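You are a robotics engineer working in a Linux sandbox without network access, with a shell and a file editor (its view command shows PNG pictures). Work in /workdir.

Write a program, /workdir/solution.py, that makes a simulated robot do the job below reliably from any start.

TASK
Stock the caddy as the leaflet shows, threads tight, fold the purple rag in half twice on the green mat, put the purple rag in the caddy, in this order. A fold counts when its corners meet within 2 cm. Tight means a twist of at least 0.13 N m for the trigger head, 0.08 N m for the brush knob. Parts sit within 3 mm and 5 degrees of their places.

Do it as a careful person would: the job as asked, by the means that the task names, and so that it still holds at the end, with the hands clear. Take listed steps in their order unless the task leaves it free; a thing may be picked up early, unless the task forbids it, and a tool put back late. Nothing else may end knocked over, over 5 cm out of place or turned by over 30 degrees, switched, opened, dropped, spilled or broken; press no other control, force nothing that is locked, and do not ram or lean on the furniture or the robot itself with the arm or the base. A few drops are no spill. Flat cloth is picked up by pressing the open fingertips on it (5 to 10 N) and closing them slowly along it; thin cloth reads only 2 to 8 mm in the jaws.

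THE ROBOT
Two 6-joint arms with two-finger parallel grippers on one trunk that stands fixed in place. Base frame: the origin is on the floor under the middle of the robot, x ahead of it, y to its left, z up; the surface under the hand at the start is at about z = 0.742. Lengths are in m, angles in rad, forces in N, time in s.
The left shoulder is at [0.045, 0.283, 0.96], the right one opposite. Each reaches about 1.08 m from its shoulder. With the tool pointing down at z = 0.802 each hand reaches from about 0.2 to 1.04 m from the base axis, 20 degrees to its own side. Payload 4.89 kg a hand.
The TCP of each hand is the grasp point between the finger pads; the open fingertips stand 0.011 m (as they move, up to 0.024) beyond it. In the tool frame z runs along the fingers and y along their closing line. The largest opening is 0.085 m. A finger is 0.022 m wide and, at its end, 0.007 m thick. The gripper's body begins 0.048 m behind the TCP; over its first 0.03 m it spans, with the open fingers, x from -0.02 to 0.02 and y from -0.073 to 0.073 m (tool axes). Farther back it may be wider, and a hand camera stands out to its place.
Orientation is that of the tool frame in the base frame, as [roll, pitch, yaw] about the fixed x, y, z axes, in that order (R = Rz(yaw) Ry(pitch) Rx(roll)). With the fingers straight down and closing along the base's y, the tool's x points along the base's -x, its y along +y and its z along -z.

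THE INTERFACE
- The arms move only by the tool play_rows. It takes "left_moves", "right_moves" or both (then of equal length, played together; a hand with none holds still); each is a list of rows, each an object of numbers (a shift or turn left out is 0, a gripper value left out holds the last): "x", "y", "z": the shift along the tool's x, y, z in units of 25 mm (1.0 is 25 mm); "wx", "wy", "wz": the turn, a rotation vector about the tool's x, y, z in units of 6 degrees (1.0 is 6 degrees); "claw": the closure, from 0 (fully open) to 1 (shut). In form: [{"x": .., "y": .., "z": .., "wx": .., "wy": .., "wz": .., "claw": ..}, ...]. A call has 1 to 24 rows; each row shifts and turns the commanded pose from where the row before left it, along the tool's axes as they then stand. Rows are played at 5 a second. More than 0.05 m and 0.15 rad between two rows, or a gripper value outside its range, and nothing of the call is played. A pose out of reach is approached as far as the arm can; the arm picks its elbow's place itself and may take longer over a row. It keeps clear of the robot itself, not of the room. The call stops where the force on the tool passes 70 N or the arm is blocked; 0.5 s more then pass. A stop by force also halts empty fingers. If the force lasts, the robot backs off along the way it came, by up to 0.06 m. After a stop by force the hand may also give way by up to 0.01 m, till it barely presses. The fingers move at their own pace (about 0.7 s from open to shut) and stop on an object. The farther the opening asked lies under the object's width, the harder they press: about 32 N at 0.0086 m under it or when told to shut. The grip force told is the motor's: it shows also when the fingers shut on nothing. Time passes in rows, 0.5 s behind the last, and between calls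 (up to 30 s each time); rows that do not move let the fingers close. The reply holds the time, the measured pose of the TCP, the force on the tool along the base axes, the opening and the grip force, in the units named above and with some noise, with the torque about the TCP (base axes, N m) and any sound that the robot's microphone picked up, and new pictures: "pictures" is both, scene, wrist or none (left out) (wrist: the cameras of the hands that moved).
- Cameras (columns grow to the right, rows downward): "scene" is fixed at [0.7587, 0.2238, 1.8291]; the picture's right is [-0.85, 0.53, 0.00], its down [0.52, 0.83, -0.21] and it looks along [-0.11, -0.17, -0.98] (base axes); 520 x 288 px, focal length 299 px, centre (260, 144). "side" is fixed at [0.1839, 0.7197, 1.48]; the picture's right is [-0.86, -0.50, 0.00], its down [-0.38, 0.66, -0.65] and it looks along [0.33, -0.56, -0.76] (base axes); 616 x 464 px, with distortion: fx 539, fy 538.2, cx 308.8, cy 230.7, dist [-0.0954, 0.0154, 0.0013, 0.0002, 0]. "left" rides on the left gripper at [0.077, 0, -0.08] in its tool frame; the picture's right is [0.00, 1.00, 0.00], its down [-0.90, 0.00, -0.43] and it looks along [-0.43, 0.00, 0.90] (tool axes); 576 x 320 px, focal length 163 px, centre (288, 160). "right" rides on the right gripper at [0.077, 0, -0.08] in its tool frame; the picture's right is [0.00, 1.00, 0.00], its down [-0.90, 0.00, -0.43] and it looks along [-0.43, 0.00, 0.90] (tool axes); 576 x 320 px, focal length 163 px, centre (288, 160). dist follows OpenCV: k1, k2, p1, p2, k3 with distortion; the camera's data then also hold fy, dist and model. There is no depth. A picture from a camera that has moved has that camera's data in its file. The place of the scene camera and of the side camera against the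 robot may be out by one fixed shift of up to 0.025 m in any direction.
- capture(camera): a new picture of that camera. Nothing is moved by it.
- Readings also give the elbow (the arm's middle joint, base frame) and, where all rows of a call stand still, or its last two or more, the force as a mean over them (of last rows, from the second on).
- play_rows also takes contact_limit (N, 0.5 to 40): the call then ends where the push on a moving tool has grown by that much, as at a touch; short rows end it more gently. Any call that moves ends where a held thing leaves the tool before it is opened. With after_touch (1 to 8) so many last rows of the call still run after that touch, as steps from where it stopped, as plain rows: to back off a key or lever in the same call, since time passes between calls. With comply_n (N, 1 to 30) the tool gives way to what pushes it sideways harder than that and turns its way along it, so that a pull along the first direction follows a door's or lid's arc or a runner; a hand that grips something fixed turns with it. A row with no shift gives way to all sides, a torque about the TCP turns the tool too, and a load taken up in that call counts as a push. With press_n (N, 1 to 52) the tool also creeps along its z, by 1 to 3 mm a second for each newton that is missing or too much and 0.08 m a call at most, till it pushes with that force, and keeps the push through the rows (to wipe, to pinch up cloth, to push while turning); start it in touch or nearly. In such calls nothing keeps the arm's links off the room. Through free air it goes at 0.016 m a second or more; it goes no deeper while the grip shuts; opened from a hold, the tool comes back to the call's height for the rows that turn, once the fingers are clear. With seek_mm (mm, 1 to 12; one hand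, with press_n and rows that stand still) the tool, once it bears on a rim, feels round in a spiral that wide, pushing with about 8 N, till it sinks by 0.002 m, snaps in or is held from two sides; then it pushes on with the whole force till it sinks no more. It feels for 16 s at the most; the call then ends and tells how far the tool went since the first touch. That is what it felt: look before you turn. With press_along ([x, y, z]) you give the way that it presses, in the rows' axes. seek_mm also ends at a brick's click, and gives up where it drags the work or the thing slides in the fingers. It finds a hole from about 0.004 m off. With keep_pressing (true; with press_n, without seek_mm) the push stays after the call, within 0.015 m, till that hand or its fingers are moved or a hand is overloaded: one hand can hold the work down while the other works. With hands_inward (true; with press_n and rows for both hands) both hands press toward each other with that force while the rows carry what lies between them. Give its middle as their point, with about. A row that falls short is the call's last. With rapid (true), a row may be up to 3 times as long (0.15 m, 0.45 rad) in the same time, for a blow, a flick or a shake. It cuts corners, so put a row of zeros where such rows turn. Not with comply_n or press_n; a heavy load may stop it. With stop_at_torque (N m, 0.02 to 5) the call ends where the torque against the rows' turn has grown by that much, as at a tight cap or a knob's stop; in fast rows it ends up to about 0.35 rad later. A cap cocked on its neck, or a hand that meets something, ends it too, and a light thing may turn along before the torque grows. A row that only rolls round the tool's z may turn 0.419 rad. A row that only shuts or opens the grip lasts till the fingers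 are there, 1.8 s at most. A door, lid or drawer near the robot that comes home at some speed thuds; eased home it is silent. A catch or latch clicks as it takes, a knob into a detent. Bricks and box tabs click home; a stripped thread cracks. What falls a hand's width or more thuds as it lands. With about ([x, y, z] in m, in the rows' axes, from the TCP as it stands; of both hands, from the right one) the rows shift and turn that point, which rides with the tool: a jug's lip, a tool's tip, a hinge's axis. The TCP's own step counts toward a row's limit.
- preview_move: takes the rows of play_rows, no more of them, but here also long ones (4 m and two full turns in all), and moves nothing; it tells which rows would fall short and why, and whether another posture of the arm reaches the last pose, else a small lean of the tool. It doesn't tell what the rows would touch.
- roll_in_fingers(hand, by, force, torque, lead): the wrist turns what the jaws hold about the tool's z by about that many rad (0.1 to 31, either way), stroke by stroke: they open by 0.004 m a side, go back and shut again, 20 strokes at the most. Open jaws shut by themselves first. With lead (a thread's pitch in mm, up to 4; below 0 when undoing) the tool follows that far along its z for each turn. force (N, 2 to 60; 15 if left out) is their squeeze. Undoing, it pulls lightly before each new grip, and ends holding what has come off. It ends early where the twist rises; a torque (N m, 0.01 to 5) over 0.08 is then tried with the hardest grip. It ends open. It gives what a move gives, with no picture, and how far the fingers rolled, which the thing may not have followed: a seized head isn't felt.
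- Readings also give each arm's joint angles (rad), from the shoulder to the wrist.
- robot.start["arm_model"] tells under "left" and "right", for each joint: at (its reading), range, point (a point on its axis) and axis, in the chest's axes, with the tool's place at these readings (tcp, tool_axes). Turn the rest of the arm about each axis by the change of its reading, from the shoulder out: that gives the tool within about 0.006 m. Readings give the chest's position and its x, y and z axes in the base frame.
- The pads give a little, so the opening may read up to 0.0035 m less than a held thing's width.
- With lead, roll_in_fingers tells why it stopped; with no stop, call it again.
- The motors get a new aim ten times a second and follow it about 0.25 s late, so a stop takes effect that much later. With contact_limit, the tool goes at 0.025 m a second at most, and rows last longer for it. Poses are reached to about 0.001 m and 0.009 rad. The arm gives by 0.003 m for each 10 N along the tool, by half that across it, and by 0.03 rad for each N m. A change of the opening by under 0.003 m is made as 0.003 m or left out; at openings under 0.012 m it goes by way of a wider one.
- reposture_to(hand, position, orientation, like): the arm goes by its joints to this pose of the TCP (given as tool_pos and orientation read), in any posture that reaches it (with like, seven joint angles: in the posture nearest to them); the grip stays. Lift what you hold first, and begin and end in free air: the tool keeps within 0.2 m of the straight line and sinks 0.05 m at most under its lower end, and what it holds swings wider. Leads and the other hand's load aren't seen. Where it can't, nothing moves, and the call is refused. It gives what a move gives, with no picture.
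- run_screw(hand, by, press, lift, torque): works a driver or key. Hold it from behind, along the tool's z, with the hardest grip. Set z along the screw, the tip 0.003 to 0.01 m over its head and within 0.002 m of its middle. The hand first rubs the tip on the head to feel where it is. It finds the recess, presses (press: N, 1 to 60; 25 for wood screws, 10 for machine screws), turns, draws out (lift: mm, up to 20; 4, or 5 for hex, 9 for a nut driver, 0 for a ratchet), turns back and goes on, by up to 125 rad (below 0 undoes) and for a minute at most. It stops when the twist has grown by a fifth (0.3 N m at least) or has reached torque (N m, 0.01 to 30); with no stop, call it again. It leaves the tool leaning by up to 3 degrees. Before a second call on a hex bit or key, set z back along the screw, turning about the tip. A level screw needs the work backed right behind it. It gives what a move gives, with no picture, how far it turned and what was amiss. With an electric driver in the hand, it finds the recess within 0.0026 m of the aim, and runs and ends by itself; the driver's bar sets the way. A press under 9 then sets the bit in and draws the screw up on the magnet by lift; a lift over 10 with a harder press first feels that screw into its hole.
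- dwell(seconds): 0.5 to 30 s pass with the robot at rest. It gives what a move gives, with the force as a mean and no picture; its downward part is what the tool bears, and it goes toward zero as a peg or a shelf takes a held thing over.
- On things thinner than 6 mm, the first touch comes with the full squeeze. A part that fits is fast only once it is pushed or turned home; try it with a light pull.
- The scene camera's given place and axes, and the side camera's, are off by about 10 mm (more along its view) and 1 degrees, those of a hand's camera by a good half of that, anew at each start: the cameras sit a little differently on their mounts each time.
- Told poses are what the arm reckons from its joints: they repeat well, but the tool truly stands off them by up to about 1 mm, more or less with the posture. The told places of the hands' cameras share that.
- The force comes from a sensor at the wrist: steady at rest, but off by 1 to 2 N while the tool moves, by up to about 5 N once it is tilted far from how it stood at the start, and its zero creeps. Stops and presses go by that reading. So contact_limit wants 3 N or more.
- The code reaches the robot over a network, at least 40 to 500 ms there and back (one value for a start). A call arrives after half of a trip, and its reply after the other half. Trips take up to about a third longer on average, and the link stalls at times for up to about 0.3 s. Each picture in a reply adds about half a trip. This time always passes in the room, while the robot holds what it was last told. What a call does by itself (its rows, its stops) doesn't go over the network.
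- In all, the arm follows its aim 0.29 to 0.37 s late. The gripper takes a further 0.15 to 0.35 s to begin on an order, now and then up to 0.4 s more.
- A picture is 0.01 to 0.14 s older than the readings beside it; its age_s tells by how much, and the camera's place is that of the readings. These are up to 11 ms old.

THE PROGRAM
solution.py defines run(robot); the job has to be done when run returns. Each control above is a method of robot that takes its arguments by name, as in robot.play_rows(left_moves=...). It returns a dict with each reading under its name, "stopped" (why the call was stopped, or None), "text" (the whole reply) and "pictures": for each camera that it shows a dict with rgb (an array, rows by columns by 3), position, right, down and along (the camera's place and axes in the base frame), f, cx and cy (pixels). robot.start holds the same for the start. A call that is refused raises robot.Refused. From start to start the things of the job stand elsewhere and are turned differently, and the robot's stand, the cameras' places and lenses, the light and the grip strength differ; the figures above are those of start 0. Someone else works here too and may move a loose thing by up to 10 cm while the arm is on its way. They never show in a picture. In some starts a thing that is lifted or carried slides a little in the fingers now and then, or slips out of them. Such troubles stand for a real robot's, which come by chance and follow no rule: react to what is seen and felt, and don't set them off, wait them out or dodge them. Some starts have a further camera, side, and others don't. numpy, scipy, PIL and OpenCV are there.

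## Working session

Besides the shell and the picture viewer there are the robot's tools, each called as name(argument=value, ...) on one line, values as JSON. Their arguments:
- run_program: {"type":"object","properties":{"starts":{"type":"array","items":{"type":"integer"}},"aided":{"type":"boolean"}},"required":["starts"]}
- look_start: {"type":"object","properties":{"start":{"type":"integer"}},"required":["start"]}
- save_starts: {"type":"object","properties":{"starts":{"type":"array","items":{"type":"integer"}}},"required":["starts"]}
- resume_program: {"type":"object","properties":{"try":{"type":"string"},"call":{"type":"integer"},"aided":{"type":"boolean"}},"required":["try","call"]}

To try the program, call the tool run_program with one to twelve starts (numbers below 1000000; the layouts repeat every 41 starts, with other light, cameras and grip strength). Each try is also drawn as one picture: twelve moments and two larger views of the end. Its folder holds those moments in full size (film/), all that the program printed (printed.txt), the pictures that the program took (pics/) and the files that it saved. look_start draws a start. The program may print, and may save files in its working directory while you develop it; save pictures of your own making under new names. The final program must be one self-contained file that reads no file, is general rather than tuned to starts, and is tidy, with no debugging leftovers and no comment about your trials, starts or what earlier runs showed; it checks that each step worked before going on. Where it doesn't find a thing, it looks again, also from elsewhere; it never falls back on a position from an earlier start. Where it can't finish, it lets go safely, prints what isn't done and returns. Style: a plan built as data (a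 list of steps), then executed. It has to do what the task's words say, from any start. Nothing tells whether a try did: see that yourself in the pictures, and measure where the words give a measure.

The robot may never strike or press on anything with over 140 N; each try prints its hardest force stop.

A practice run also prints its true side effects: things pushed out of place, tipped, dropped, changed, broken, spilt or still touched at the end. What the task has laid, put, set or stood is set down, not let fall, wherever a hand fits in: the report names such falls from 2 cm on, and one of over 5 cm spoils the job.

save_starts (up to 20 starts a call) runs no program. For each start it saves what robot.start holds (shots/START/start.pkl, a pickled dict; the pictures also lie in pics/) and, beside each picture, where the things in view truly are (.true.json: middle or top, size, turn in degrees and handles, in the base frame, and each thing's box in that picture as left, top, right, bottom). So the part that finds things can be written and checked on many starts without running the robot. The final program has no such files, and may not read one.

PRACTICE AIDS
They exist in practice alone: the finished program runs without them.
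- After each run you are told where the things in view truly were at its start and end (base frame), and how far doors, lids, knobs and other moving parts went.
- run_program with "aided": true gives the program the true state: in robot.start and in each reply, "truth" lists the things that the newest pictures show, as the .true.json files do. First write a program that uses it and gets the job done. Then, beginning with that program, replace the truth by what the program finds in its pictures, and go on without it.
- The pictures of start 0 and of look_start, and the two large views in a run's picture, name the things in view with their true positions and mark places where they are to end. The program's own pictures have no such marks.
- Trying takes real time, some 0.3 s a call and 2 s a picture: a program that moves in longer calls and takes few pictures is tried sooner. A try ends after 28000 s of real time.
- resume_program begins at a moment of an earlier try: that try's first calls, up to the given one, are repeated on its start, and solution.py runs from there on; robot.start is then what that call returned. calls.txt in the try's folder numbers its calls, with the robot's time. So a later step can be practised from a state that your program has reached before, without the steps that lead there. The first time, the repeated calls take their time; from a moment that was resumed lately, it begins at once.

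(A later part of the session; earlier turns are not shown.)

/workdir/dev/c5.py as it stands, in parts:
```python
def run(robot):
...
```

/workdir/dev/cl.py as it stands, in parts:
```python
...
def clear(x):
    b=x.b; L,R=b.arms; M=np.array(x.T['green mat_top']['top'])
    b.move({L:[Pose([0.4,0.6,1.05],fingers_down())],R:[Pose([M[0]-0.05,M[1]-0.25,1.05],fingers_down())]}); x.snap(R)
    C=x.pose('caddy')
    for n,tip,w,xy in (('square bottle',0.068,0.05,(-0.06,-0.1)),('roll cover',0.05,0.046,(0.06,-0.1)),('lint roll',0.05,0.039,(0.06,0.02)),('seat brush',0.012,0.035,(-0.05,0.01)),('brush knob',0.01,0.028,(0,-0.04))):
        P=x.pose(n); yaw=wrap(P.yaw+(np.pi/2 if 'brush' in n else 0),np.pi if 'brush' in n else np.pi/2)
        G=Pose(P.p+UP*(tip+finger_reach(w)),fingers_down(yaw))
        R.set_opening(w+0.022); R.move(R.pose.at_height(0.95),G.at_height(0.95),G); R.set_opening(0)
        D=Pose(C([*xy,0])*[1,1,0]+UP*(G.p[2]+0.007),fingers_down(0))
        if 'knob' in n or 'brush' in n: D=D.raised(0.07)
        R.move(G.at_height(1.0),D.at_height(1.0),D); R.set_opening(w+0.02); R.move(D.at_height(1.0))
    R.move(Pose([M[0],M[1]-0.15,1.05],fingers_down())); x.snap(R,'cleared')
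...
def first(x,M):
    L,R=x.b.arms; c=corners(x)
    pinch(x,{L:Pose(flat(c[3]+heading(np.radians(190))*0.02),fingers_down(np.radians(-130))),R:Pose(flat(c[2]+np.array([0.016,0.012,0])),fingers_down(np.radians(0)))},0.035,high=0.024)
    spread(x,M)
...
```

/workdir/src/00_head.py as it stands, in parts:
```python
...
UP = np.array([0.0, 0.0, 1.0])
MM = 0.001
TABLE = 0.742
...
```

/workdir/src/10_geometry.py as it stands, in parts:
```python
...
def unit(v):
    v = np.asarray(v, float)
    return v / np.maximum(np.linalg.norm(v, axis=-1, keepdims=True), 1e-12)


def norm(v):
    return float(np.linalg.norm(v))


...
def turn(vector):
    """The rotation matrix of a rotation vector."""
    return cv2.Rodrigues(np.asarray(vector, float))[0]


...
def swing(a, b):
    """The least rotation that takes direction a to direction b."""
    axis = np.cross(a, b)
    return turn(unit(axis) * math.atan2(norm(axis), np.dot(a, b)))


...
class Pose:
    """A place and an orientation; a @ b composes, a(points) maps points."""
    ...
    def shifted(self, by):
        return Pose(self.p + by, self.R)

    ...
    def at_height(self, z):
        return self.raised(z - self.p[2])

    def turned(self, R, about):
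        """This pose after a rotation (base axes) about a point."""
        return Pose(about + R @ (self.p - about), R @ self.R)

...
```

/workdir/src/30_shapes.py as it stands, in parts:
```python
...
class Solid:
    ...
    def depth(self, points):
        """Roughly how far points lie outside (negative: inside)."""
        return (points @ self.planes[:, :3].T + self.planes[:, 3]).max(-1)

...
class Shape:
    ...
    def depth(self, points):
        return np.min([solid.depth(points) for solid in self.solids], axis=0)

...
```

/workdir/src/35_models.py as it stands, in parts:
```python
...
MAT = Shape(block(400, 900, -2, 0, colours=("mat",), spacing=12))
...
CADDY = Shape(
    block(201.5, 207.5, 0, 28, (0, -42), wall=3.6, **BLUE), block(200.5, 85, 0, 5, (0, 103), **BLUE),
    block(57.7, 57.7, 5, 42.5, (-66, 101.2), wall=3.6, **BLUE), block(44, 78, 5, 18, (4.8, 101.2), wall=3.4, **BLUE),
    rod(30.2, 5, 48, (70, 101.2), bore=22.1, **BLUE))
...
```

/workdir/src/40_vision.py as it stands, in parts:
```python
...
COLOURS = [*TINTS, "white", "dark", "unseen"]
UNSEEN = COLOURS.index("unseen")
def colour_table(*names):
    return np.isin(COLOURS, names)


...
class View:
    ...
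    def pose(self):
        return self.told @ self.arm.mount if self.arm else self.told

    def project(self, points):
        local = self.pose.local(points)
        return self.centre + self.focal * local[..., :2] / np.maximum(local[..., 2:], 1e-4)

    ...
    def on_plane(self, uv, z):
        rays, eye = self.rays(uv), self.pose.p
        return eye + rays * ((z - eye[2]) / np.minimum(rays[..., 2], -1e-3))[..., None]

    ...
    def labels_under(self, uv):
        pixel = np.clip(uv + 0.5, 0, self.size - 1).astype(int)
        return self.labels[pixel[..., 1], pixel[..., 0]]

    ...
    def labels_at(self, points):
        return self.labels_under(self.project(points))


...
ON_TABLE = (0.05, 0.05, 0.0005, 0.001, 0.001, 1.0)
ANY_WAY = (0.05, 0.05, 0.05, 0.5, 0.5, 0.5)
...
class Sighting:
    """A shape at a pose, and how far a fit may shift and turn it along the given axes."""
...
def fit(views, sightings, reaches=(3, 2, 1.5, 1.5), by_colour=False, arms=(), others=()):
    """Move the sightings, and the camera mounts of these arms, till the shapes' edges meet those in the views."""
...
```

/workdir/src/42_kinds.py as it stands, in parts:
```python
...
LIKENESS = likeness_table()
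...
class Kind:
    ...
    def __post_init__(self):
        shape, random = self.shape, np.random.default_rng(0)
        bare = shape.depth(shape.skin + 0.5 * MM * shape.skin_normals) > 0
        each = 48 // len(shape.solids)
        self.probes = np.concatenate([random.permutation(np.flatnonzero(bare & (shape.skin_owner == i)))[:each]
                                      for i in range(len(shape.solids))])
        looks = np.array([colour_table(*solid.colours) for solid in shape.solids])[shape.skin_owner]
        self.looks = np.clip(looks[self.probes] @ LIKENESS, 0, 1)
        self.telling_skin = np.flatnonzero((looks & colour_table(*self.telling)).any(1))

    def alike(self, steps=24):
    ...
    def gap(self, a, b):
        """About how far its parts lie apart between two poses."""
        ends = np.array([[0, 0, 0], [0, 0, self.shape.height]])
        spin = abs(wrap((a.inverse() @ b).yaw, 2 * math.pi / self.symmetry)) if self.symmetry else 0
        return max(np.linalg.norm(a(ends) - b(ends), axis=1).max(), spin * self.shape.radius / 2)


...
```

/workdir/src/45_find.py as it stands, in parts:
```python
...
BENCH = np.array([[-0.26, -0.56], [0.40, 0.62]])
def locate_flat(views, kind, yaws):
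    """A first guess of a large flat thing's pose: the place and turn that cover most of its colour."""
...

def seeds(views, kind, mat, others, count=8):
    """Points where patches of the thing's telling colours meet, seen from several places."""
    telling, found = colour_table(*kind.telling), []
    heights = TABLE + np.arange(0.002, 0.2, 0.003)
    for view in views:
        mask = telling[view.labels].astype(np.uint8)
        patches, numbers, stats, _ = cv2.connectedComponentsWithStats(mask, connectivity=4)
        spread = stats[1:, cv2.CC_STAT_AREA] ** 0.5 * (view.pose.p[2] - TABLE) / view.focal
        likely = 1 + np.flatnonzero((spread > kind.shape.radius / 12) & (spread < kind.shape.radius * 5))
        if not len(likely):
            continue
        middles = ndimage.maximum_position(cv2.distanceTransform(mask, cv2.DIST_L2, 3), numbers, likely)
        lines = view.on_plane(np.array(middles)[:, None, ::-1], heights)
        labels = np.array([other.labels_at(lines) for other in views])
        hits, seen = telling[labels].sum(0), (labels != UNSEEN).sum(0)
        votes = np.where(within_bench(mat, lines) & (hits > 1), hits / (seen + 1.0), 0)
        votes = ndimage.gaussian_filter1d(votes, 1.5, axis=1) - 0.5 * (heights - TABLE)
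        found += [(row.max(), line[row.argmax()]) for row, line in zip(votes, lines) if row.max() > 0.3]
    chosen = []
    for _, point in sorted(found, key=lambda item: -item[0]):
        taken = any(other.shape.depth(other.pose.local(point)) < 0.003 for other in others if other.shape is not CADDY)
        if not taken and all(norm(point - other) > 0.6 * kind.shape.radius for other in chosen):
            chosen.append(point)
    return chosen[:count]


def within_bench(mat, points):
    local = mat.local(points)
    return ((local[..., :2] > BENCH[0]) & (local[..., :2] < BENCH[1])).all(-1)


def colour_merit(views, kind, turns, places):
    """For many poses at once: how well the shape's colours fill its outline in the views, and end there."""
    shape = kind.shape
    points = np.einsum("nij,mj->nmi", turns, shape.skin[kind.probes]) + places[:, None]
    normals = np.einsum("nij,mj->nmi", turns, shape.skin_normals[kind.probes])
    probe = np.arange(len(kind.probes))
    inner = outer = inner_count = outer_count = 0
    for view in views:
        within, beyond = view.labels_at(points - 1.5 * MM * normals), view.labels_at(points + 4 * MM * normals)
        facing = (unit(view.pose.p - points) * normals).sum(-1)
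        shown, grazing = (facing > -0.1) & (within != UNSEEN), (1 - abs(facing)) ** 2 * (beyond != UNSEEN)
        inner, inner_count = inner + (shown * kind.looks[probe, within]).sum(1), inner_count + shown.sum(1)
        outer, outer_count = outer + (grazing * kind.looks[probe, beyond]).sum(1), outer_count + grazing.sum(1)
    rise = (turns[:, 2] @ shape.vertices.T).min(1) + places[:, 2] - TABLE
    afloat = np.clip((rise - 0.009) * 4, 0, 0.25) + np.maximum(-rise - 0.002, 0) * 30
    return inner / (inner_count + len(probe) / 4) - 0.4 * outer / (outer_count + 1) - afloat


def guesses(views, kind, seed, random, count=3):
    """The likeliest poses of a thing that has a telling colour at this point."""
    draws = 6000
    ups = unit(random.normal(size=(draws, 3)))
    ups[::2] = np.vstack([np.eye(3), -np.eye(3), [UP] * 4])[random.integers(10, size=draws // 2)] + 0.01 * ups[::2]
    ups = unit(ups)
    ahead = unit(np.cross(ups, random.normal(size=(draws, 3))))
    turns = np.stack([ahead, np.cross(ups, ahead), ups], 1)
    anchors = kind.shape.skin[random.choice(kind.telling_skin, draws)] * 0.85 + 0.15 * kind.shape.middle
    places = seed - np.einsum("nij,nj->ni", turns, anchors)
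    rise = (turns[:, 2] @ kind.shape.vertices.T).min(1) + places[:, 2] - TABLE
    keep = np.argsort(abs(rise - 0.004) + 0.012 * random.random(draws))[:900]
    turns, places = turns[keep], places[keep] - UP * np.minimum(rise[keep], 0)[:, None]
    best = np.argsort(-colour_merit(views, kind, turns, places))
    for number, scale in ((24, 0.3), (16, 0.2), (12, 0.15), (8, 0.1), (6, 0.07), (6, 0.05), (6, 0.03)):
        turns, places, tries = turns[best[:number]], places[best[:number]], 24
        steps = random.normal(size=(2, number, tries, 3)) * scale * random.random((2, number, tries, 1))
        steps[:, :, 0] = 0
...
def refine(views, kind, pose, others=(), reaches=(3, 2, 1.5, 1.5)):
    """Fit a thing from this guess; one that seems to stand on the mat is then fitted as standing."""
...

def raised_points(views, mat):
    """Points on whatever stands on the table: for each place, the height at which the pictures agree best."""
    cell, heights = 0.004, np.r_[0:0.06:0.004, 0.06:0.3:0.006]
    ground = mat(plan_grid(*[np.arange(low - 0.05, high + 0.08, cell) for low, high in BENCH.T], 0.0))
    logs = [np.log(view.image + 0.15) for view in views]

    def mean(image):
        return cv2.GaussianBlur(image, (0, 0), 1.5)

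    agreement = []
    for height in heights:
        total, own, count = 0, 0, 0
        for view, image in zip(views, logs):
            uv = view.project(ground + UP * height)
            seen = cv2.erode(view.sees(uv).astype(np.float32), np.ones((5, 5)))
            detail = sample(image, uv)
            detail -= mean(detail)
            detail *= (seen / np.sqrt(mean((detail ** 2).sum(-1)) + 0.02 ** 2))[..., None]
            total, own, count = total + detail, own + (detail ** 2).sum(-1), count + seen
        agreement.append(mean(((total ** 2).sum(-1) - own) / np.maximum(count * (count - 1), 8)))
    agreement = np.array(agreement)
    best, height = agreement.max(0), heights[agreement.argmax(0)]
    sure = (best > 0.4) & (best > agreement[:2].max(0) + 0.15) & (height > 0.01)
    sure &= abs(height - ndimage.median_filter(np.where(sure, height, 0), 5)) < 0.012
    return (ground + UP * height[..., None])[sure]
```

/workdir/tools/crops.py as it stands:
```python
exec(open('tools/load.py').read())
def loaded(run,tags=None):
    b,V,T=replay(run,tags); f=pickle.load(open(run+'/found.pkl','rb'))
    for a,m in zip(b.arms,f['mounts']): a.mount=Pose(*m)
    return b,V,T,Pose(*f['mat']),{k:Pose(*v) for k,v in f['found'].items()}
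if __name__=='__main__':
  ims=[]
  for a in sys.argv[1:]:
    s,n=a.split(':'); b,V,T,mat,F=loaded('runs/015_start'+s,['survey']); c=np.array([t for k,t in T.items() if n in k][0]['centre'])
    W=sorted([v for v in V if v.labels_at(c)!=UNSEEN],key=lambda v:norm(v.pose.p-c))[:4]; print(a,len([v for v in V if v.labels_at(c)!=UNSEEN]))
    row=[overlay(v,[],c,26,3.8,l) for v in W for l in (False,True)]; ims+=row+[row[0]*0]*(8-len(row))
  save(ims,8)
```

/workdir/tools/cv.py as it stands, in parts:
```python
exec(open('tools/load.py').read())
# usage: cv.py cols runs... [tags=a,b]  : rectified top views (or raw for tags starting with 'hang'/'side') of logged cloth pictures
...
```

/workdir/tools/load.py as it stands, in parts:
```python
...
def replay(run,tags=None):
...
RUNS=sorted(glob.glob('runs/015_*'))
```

View /workdir/view/a.png

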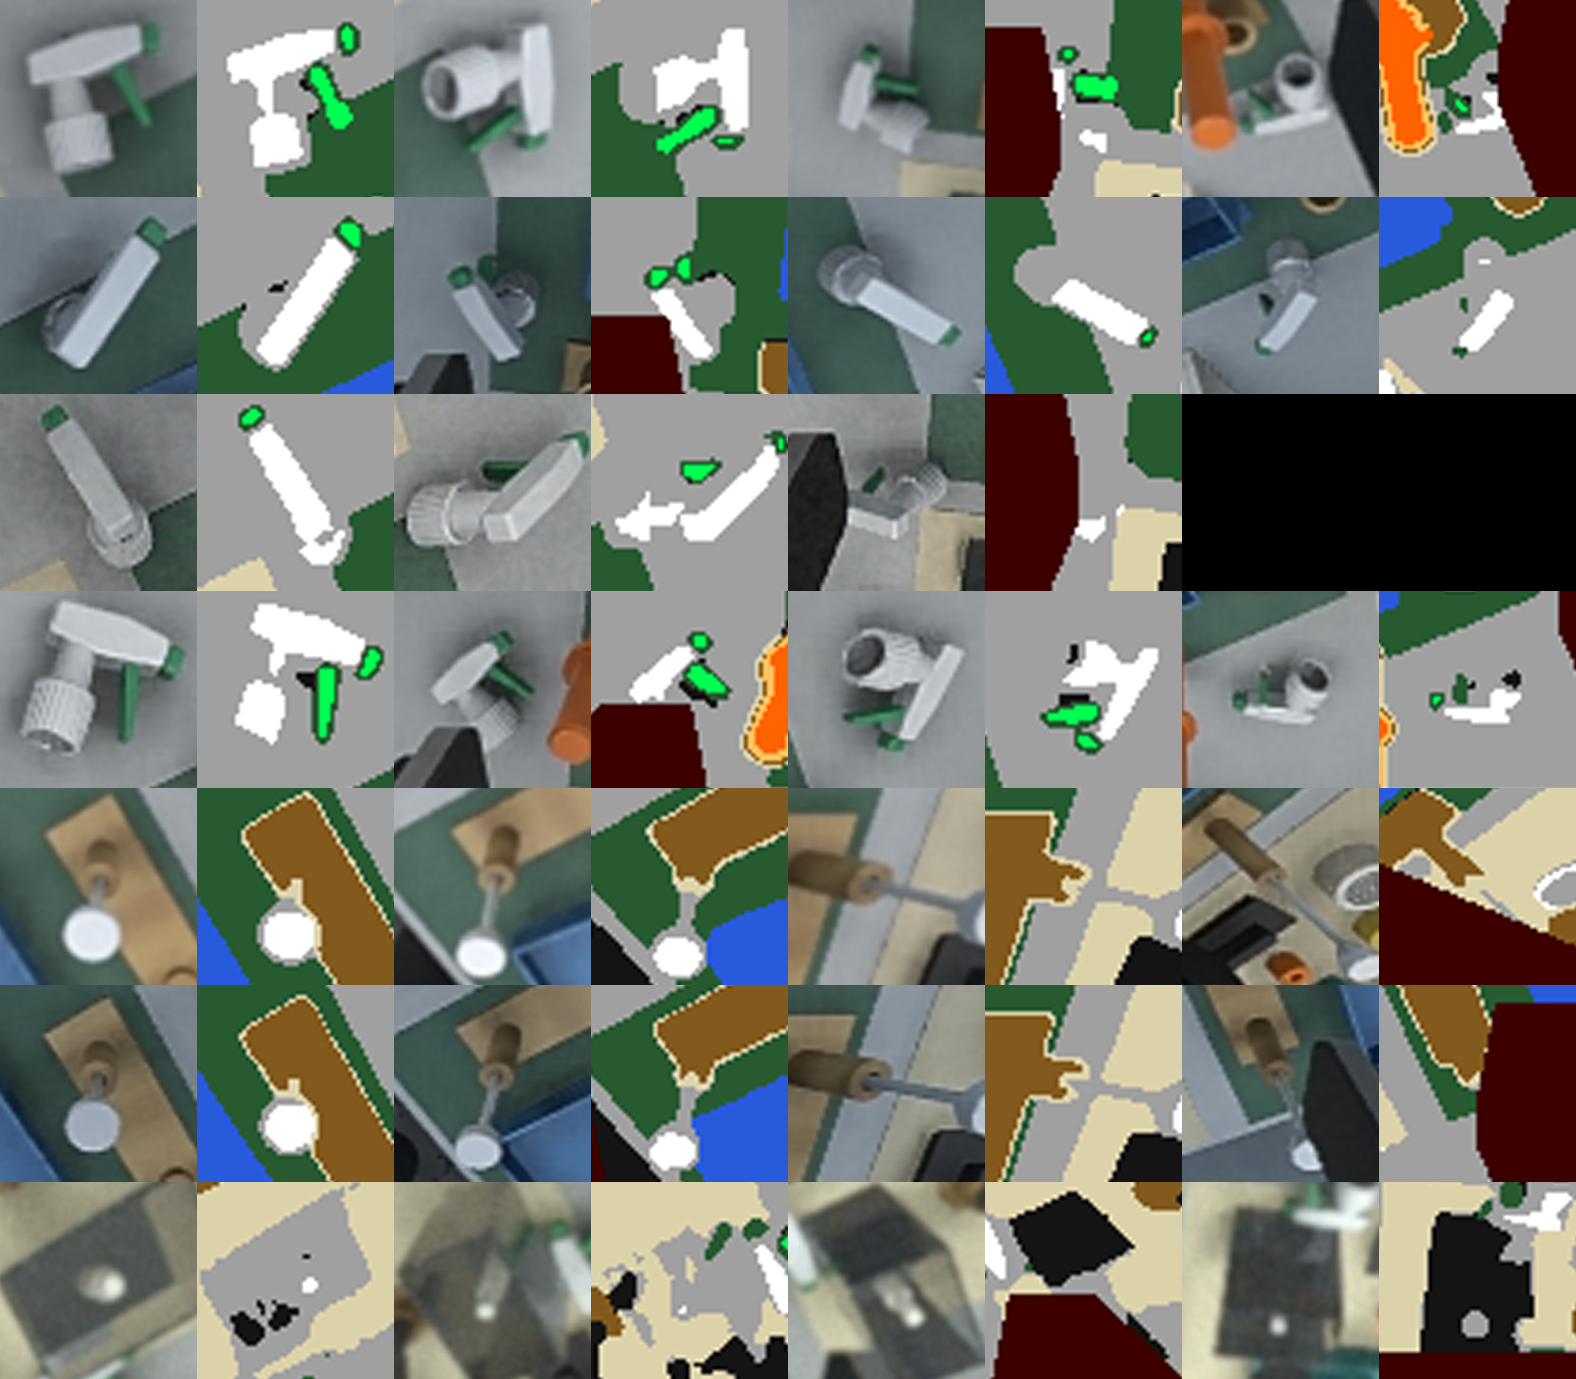

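```bash
cd /workdir; export OMP_NUM_THREADS=1 OPENBLAS_NUM_THREADS=1; cat > tools/t14.py <<'E'
exec(open('tools/crops.py').read().split("if __name__")[0])
def one(r):
    b,V,T,mat,F=loaded(r); S=[v for v in V if v.tag=='survey']; C=[v for v in V if v.tag=='trigger head']; c=np.array(T['trigger head']['centre'])
    out=r[-2:]+' tilt %d '%T['trigger head']['tilt']
    sd=seeds(S,trigger,mat,[]); out+='seeds '+' '.join('%d'%(norm(s-c)*1000) for s in sd)
    rnd=np.random.default_rng(0)
    for W in (S,C):
      out+=' |'
      for s in [s for s in (sd if W is S else seeds(C,trigger,mat,[])) if norm(s-c)<0.05][:3]:
        near=sorted([v for v in W if v.labels_at(s)!=UNSEEN],key=lambda v:norm(v.pose.p-s))[:6]
        for g in guesses(near,trigger,s,rnd):
            f=refine(W,trigger,g); out+=' (%.2f>%.2f e%.2f d%d t%d)'%(colour_merit(near,trigger,g.R[None],g.p[None])[0],f.merit,f.score,norm(f.middle-c)*1000,np.degrees(f.pose.tilt))
    return out
from multiprocessing import Pool
for l in Pool(2).imap(one,[r for r in RUNS if r[-2:] in ('43','57','71','52','49','66','63')]): print(l)
E
time python3 tools/t14.py
```

```text
43 tilt 102 seeds 681 163 659 23 920 288 29 502 | (0.48>0.52 e0.60 d3 t93) (0.48>0.47 e0.51 d7 t95) (0.48>0.57 e0.74 d2 t101) (0.44>0.34 e0.32 d26 t139) (0.43>0.35 e0.32 d24 t169) | (0.46>0.34 e0.26 d25 t168) (0.43>0.26 e0.24 d15 t174) (0.43>0.28 e0.31 d13 t32) (0.48>0.37 e0.29 d9 t98) (0.46>0.32 e0.26 d22 t173) (0.43>0.32 e0.26 d20 t171) (0.48>0.35 e0.35 d10 t106) (0.44>0.35 e0.33 d27 t154)
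49 tilt 88 seeds 443 408 472 720 551 584 454 692 | | (0.47>0.48 e0.48 d8 t5) (0.46>0.45 e0.46 d9 t11) (0.49>0.45 e0.47 d5 t17) (0.42>0.43 e0.48 d10 t9) (0.49>0.45 e0.46 d5 t11) (0.48>0.43 e0.42 d9 t21) (0.46>0.46 e0.47 d5 t17)
52 tilt 100 seeds 180 290 25 802 803 28 246 397 | (0.44>0.35 e0.38 d11 t94) (0.43>0.35 e0.31 d23 t98) (0.42>0.32 e0.27 d23 t78) (0.46>0.33 e0.43 d12 t124) (0.42>0.37 e0.36 d8 t72) | (0.47>0.33 e0.36 d14 t101) (0.42>0.37 e0.38 d28 t162) (0.41>0.30 e0.26 d31 t159) (0.53>0.50 e0.50 d2 t86) (0.49>0.40 e0.40 d9 t101) (0.41>0.37 e0.36 d14 t75) (0.41>0.19 e0.39 d6 t89) (0.40>0.37 e0.38 d13 t88)
57 tilt 0 seeds 482 515 506 509 496 184 528 32 | (0.39>0.57 e0.76 d1 t2) (0.35>0.36 e0.42 d19 t133) (0.34>0.34 e0.35 d23 t131) | (0.38>0.32 e0.29 d12 t108) (0.38>0.36 e0.40 d4 t0) (0.37>0.41 e0.50 d7 t18) (0.44>0.60 e0.77 d1 t2) (0.40>0.43 e0.51 d5 t16) (0.40>0.37 e0.35 d21 t125)
63 tilt 98 seeds 812 829 275 818 507 29 26 500 | (0.42>0.38 e0.43 d4 t93) (0.39>0.37 e0.39 d6 t105) (0.39>0.40 e0.47 d9 t101) (0.39>0.29 e0.32 d15 t11) (0.38>0.33 e0.36 d6 t103) (0.38>0.36 e0.38 d6 t67) | (0.48>0.43 e0.44 d6 t88) (0.43>0.33 e0.30 d33 t157) (0.41>0.34 e0.31 d10 t79) (0.47>0.54 e0.69 d2 t97) (0.42>0.35 e0.30 d31 t157) (0.41>0.32 e0.28 d25 t165) (0.47>0.54 e0.69 d2 t97) (0.45>0.54 e0.69 d2 t97) (0.43>0.34 e0.28 d32 t158)
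66 tilt 88 seeds 759 370 764 23 728 36 1008 642 | (0.49>0.52 e0.65 d4 t87) (0.46>0.39 e0.42 d12 t114) (0.45>0.35 e0.33 d23 t169) (0.48>0.43 e0.41 d11 t61) (0.45>0.37 e0.40 d17 t70) | (0.46>0.37 e0.30 d21 t172) (0.43>0.37 e0.36 d31 t166) (0.43>0.34 e0.31 d23 t158) (0.46>0.40 e0.34 d14 t26) (0.44>0.38 e0.36 d19 t22) (0.44>0.37 e0.33 d28 t7) (0.49>0.41 e0.35 d16 t106) (0.45>0.34 e0.32 d17 t101) (0.44>0.37 e0.39 d42 t160)
71 tilt 28 seeds 732 718 712 316 300 958 355 421 | | (0.34>0.35 e0.35 d31 t153) (0.33>0.32 e0.37 d18 t28) (0.32>0.39 e0.48 d12 t59) (0.32>0.32 e0.33 d18 t54) (0.31>0.33 e0.45 d9 t97) (0.31>0.32 e0.37 d13 t20) (0.39>0.44 e0.55 d2 t33) (0.35>0.35 e0.37 d29 t155) (0.33>0.32 e0.34 d18 t34)
real	0m9.799s
user	0m16.060s
sys	0m0.789s
```

```bash
cd /workdir; export OMP_NUM_THREADS=1 OPENBLAS_NUM_THREADS=1; python3 - <<'E'
p='src/45_find.py'; s=open(p).read()
a=s.index('def seeds'); b=s.index('def raised_points')
s=s[:a]+'''def within_bench(mat, points):
    local = mat.local(points)
    return ((local[..., :2] > BENCH[0]) & (local[..., :2] < BENCH[1])).all(-1)


def seeds(views, kind, colour, allowed, count=6):
    """Points where patches of this colour meet, seen from several places."""
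    number, found = COLOURS.index(colour), []
    heights = TABLE + np.arange(0.002, 0.2, 0.003)
    for view in views:
        mask = (view.labels == number).astype(np.uint8)
        _, patches, stats, _ = cv2.connectedComponentsWithStats(mask, connectivity=4)
        spread = stats[1:, cv2.CC_STAT_AREA] ** 0.5 * (view.pose.p[2] - TABLE) / view.focal
        likely = 1 + np.flatnonzero((spread > kind.shape.radius / 12) & (spread < kind.shape.radius * 5))
        if not len(likely):
            continue
        middles = ndimage.maximum_position(cv2.distanceTransform(mask, cv2.DIST_L2, 3), patches, likely)
        lines = view.on_plane(np.array(middles)[:, None, ::-1], heights)
        labels = np.array([other.labels_at(lines) for other in views])
        weights = np.array([np.linalg.norm(lines - other.pose.p, axis=-1).clip(0.3) / 0.3 for other in views]) ** -4
        hits, seen = labels == number, labels != UNSEEN
        votes = np.where(allowed(lines) & (hits.sum(0) > 1), (hits * weights).sum(0) / ((seen * weights).sum(0) + 0.3), 0)
        votes = ndimage.gaussian_filter1d(votes, 1.5, axis=1) - 0.5 * (heights - TABLE)
        found += [(row.max(), line[row.argmax()]) for row, line in zip(votes, lines) if row.max() > 0.2]
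    chosen = []
    for _, point in sorted(found, key=lambda item: -item[0]):
        if all(norm(point - other) > 0.6 * kind.shape.radius for other in chosen):
            chosen.append(point)
    return chosen[:count]


class Clues:
    """The views nearest to a point, and their pixels of a thing's telling colours round it."""

    def __init__(self, views, kind, point, reach):
        showing = [view for view in views if view.labels_at(point) != UNSEEN]
        self.kind, self.views, self.marks = kind, sorted(showing, key=lambda view: norm(view.pose.p - point))[:5], []
        for view in self.views:
            scale, marks = view.pose.local(point)[2] / view.focal, []
            for colour in kind.telling:
                pixels = np.argwhere(view.mask(colour))[:, ::-1]
                pixels = pixels[np.linalg.norm(pixels - view.project(point), axis=1) * scale < reach]
                picks = np.linspace(0, len(pixels) - 1, min(16, len(pixels) // 3)).astype(int)
                marks.append((pixels[picks], kind.looks[:, COLOURS.index(colour)] == 1, scale))
            self.marks.append(marks)

    def merit(self, turns, places):
        """For many poses at once: how well the shape's colours fill its outline, end there, and account for the marks."""
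        kind, shape = self.kind, self.kind.shape
        points = shape.skin[kind.probes] @ turns.transpose(0, 2, 1) + places[:, None]
        normals = shape.skin_normals[kind.probes] @ turns.transpose(0, 2, 1)
        probe = np.arange(len(kind.probes))
        inner = outer = met = inner_count = outer_count = mark_count = 0
        for view, marks in zip(self.views, self.marks):
            uv = view.project(points - 1.5 * MM * normals)
            within, beyond = view.labels_under(uv), view.labels_at(points + 4 * MM * normals)
            facing = (unit(view.pose.p - points) * normals).sum(-1)
            shown, grazing = (facing > -0.1) & (within != UNSEEN), (1 - abs(facing)) ** 2 * (beyond != UNSEEN)
            inner, inner_count = inner + (shown * kind.looks[probe, within]).sum(1), inner_count + shown.sum(1)
            outer, outer_count = outer + (grazing * kind.looks[probe, beyond]).sum(1), outer_count + grazing.sum(1)
            for pixels, alike, scale in marks:
                near = uv[:, alike]
                gaps = ((near ** 2).sum(-1)[..., None] - 2 * near @ pixels.T).min(1) + (pixels ** 2).sum(1)
                met, mark_count = met + (1 / (1 + gaps * (4 * scale / shape.radius) ** 2)).sum(1), mark_count + len(pixels)
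        rise = (turns[:, 2] @ shape.vertices.T).min(1) + places[:, 2] - TABLE
        afloat = np.clip((rise - 0.009) * 3, 0, 0.1) + np.maximum(-rise - 0.002, 0) * 30
        filled = inner / (inner_count + len(probe) / 4) - 0.4 * outer / (outer_count + 1)
        return 0.6 * filled + 0.4 * met / (mark_count + 4) - afloat


def guesses(views, kind, colour, seed, random):
    """The likeliest poses of a thing that has this colour at this point, each with its merit."""
    shape, draws = kind.shape, 6000
    clues = Clues(views, kind, seed, 1.6 * shape.radius)
    ups = unit(random.normal(size=(draws, 3)))
    ups[::2] = unit(np.vstack([np.eye(3), -np.eye(3), [UP] * 3])[random.integers(9, size=draws // 2)] + 0.01 * ups[::2])
    ahead = unit(np.cross(ups, random.normal(size=(draws, 3))))
    turns = np.stack([ahead, np.cross(ups, ahead), ups], 1)
    anchors = shape.skin[random.choice(kind.probes[kind.looks[:, COLOURS.index(colour)] == 1], draws)]
    places = seed - np.einsum("nij,nj->ni", turns, 0.9 * anchors + 0.1 * shape.middle)
    rise = (turns[:, 2] @ shape.vertices.T).min(1) + places[:, 2] - TABLE
    keep = np.argsort(abs(rise - 0.004) + 0.02 * random.random(draws))[:1500]
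    turns, places = turns[keep], places[keep] - UP * np.minimum(rise[keep], 0)[:, None]
    merit = clues.merit(turns, places)
    best = np.argsort(-merit)
    for number, scale in ((24, 0.3), (16, 0.2), (12, 0.15), (8, 0.1), (8, 0.07), (6, 0.05), (6, 0.03)):
        turns, places, tries = turns[best[:number]], places[best[:number]], 32
        steps = random.normal(size=(2, number, tries, 3)) * scale * random.random((2, number, tries, 1))
        steps[:, :, 0] = 0
        middles = np.repeat(places + turns @ shape.middle, tries, 0)
        turns = Rotation.from_rotvec(1.5 * steps[0].reshape(-1, 3)).as_matrix() @ np.repeat(turns, tries, 0)
        places = middles + 0.8 * shape.radius * steps[1].reshape(-1, 3) - turns @ shape.middle
        merit = clues.merit(turns, places)
        best = merit.reshape(number, tries).argmax(1) + tries * np.arange(number)
        best = best[np.argsort(-merit[best])]
    return [(merit[i], Pose(places[i], turns[i])) for i in best]


def refine(views, kind, pose, others=(), reaches=(3, 2, 1.5, 1.5), play=ANY_WAY):
    """Fit a thing from this guess, and judge the fit by its edges and its colours."""
    sighting = Sighting(kind.shape, pose, ON_TABLE if kind.flat else play)
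    fit(views, [sighting], reaches, others=others)
    clues = Clues(views, kind, sighting.middle, 1.2 * kind.shape.radius)
    colours = clues.merit(sighting.pose.R[None], sighting.pose.p[None])[0]
    sighting.merit = (sighting.score + colours) / 2 * min(1.0, sighting.seen / 20)
    return sighting


def best_fit(views, kind, poses, others=()):
    """The best fit from these guesses, from poses near the best and like it, and from the thing standing there."""
    def merit(sighting):
        return sighting.merit

    random = np.random.default_rng(0)
    best = max((refine(views, kind, pose, others) for pose in poses), key=merit)
    best = max([best, *(refine(views, kind, best.pose @ twin, others, (5, 3, 2, 1.5, 1.5)) for twin in kind.twins)], key=merit)
    if kind.flat:
        return best
    for _ in range(8):
        spin, shift = random.normal(size=(2, 3)) * [[0.12], [0.002]]
        best = max(best, refine(views, kind, best.pose.turned(turn(spin), best.middle).shifted(shift), others), key=merit)
    upright = best.pose.turned(swing(best.pose.axis, UP), best.middle).at_height(TABLE)
    standing = refine(views, kind, upright, others, (4, 3, 2, 1.5), ON_TABLE)
    return standing if standing.merit > best.merit - 0.025 else best


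def search(views, kind, mat, others=(), hints=()):
    """Look for a thing anywhere on the bench, in any pose; gives the places most like it, the best first."""
    def allowed(points):
        free = within_bench(mat, points)
        for other in others:
            near = free & (np.linalg.norm(points - other.middle, axis=-1) < other.shape.radius) & (other.shape is not CADDY)
            free[near] = other.shape.depth(other.pose.local(points[near])) > 0.003
        return free

    random = np.random.default_rng(len(views))
    ranked = [item for colour in kind.telling for seed in seeds(views, kind, colour, allowed)
              for item in guesses(views, kind, colour, seed, random)]
    groups = [[pose] for pose in hints]
    for _, pose in sorted(ranked, key=lambda item: -item[0]):
        middle = pose(kind.shape.middle)
        group = next((group for group in groups if norm(group[0](kind.shape.middle) - middle) < kind.shape.radius), None)
        if group is None:
            groups.append([pose])
        elif len(group) < 5 and all(kind.gap(pose, other) > 0.005 for other in group):
            group.append(pose)
    return sorted((best_fit(views, kind, group, others) for group in groups[:3]), key=lambda sighting: -sighting.merit)


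'''+s[b:]
open(p,'w').write(s)
p='src/42_kinds.py'; s=open(p).read()
s=s.replace('''        self.telling_skin = np.flatnonzero((looks & colour_table(*self.telling)).any(1))
''','').replace('''        looks = np.array([colour_table(*solid.colours) for solid in shape.solids])[shape.skin_owner]
        self.looks = np.clip(looks[self.probes] @ LIKENESS, 0, 1)''','''        looks = np.array([colour_table(*solid.colours) for solid in shape.solids])[shape.skin_owner[self.probes]]
        self.looks = np.clip(looks @ LIKENESS, 0, 1)''').replace("each = 48 //","each = 60 //")
open(p,'w').write(s)
E
cat > tools/t10.py <<'E'
exec(open('tools/load.py').read())
NAMES={'bottle':'square bottle','brush':'seat brush'}
def err(kind,s,T):
    t=T.get(NAMES.get(kind.name,kind.name))
    if s is None: return 'NONE'
    if t is None: return '%.2f/%d'%(s.merit,np.degrees(s.pose.yaw))
    e=(s.middle-t['centre'])*1000
    if kind is caddy: e[2]=0
    return '%s(%.1f|%.0f/%d|%.2f)'%('!!' if norm(e)>6 else '',norm(e),np.degrees(s.pose.tilt),t['tilt'],s.merit)
def calib(b,V):
    mat=Sighting(MAT,locate_flat(b.first,green_mat,range(-20,21,4)))
    fit(V,[mat],(12,8,5),by_colour=True,arms=b.arms)
    c=best_fit(V,caddy,[locate_flat(V,caddy,range(0,180,4))])
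    fit(V,[mat,c],(6,4),by_colour=True,arms=b.arms)
    c=best_fit(V,caddy,[c.pose])
    fit(V,[mat,c],(3,2,1.5,1.5),arms=b.arms)
    return mat,c
def everything(run):
    t0=time.time(); b,V,T=replay(run); S=[v for v in V if v.tag=='survey']
    mat,c=calib(b,S); found={caddy:c}; second={}
    found[rack]=best_fit(S,rack,[locate_flat(S,rack,range(0,180,4))],[c])
    for k in (bottle,handle,cover,brush,knob,roll,tube,trigger):
        hints=[found[rack].pose@Pose([-0.1,0,0.008])] if k is tube else []
        s=search(S,k,mat.pose,[x for x in found.values() if x],hints); found[k]=s[0] if s else None; second[k]='%.2f'%s[1].merit if len(s)>1 else ''
    fit(S,[mat]+[s for s in found.values() if s and s.merit>0.5],(2,1.5,1.5),arms=b.arms)
    pickle.dump(dict(mounts=[(a.mount.p,a.mount.R) for a in b.arms],mat=(mat.pose.p,mat.pose.R),found={k.name:(s.pose.p,s.pose.R) for k,s in found.items() if s}),open(run+'/found.pkl','wb'))
    return run[-2:]+' %.0fs '%(time.time()-t0)+' '.join(k.name.split()[-1][:4]+err(k,s,T)+second.get(k,'')[1:] for k,s in found.items())
if __name__=='__main__':
    from multiprocessing import Pool
    runs=[r for r in RUNS if len(sys.argv)<2 or r[-2:] in sys.argv[1:]]
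    for l in Pool(2).imap(everything,runs): print(l)
E
python3 tools/t10.py
```

```text
43 44s cadd(0.4|0/0|0.65) rack0.58/179 bott(0.8|0/0|0.68).44 hand(1.7|0/0|0.75).43 cove(0.5|179/0|0.77).47 brus(0.3|0/0|0.64).46 knob(0.5|178/0|0.81).53 roll(0.5|0/0|0.76).51 tube!!(286.4|104/0|0.45).41 head(2.5|102/102|0.67).40
44 40s cadd(0.6|0/0|0.68) rack0.74/0 bott(1.1|0/0|0.65).46 hand(1.5|0/0|0.74).44 cove(1.4|0/0|0.67).48 brus(0.5|0/0|0.68).45 knob(1.7|0/0|0.69).55 roll(1.5|5/5|0.68).56 tube(1.4|0/0|0.69).47 head(1.7|0/0|0.67).43
49 40s cadd(0.2|0/0|0.64) rack0.59/179 bott(1.4|0/0|0.63).44 hand(1.2|0/0|0.72).44 cove(1.1|0/0|0.62).47 brus(1.3|0/0|0.63).46 knob(1.4|178/0|0.79).53 roll(1.4|0/0|0.68).41 tube(0.6|1/0|0.58).43 head(1.2|88/88|0.62).50
52 40s cadd(1.3|0/0|0.66) rack0.60/-179 bott(2.3|0/0|0.62).43 hand(0.5|0/0|0.71).46 cove(1.0|0/0|0.65).43 brus(1.2|0/0|0.67).46 knob(1.8|1/0|0.76).53 roll(1.0|0/0|0.68).38 tube(2.6|3/0|0.64).42 head(2.2|100/100|0.66).41
57 48s cadd(0.8|0/0|0.65) rack0.61/-179 bott(0.8|0/0|0.64).44 hand(1.0|0/0|0.71).42 cove(1.1|0/0|0.64).50 brus(1.2|0/0|0.67).46 knob(1.0|0/0|0.68).53 roll(1.2|0/0|0.72).42 tube!!(286.4|56/0|0.47).42 head(1.4|0/0|0.63).41
59 41s cadd(0.4|0/0|0.66) rack0.56/179 bott(0.5|0/0|0.67).41 hand(1.5|51/51|0.70).45 cove(0.8|179/0|0.65).42 brus(1.4|0/0|0.64).44 knob(1.1|179/0|0.83).50 roll(1.5|0/0|0.72).42 tube(1.5|1/0|0.58).47 head(1.5|2/0|0.64).44
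61 42s cadd(1.1|0/0|0.63) rack0.60/-179 bott(1.7|0/0|0.61).46 hand(2.5|31/31|0.74).43 cove(0.8|0/0|0.62).43 brus(0.3|0/0|0.66).49 knob(1.6|1/0|0.78).54 roll(0.7|0/0|0.71).40 tube!!(598.5|153/0|0.43).43 head(2.4|98/98|0.66).47
63 42s cadd(0.5|0/0|0.61) rack0.66/0 bott(1.3|0/0|0.67).40 hand(2.9|97/96|0.70).42 cove(1.7|179/0|0.72).40 brus(1.4|0/0|0.65).47 knob(2.1|179/0|0.79).53 roll!!(88.1|0/0|0.67).45 tube(2.1|0/0|0.63).48 head(3.2|95/98|0.61).42
66 37s cadd(1.3|0/0|0.61) rack0.67/0 bott(1.3|0/0|0.61).44 hand(2.4|49/50|0.67).45 cove(1.8|0/0|0.63).63 brus(1.4|0/0|0.64).48 knob(2.6|0/0|0.75).52 roll(2.0|0/0|0.67).42 tube(1.9|1/0|0.62).47 head(3.8|88/88|0.63).43
67 38s cadd(1.1|0/0|0.60) rack0.57/-179 bott(1.9|0/0|0.62).42 hand(2.3|0/0|0.68).43 cove(2.1|179/0|0.69).49 brus(1.9|0/0|0.64).42 knob(2.1|2/0|0.77).52 roll(1.1|0/0|0.72).41 tube(2.1|1/0|0.61).45 head(2.2|0/0|0.61).42
71 36s cadd(1.2|0/0|0.67) rack0.68/0 bott(1.1|0/0|0.66).46 hand(1.9|0/0|0.77).47 cove(1.7|180/0|0.67).46 brus(1.7|0/0|0.69).49 knob(0.8|0/0|0.73).53 roll(1.3|0/0|0.75).46 tube(1.7|0/0|0.67).49 head(1.6|26/28|0.68).41
77 38s cadd(0.2|0/0|0.66) rack0.61/179 bott(2.2|0/0|0.63).48 hand(1.4|0/0|0.72).46 cove(2.5|180/0|0.63).52 brus(1.2|0/0|0.67).48 knob(2.6|2/0|0.73).54 roll!!(150.6|0/0|0.45).40 tube!!(169.9|72/0|0.50).50 head(1.5|83/84|0.70).45
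```

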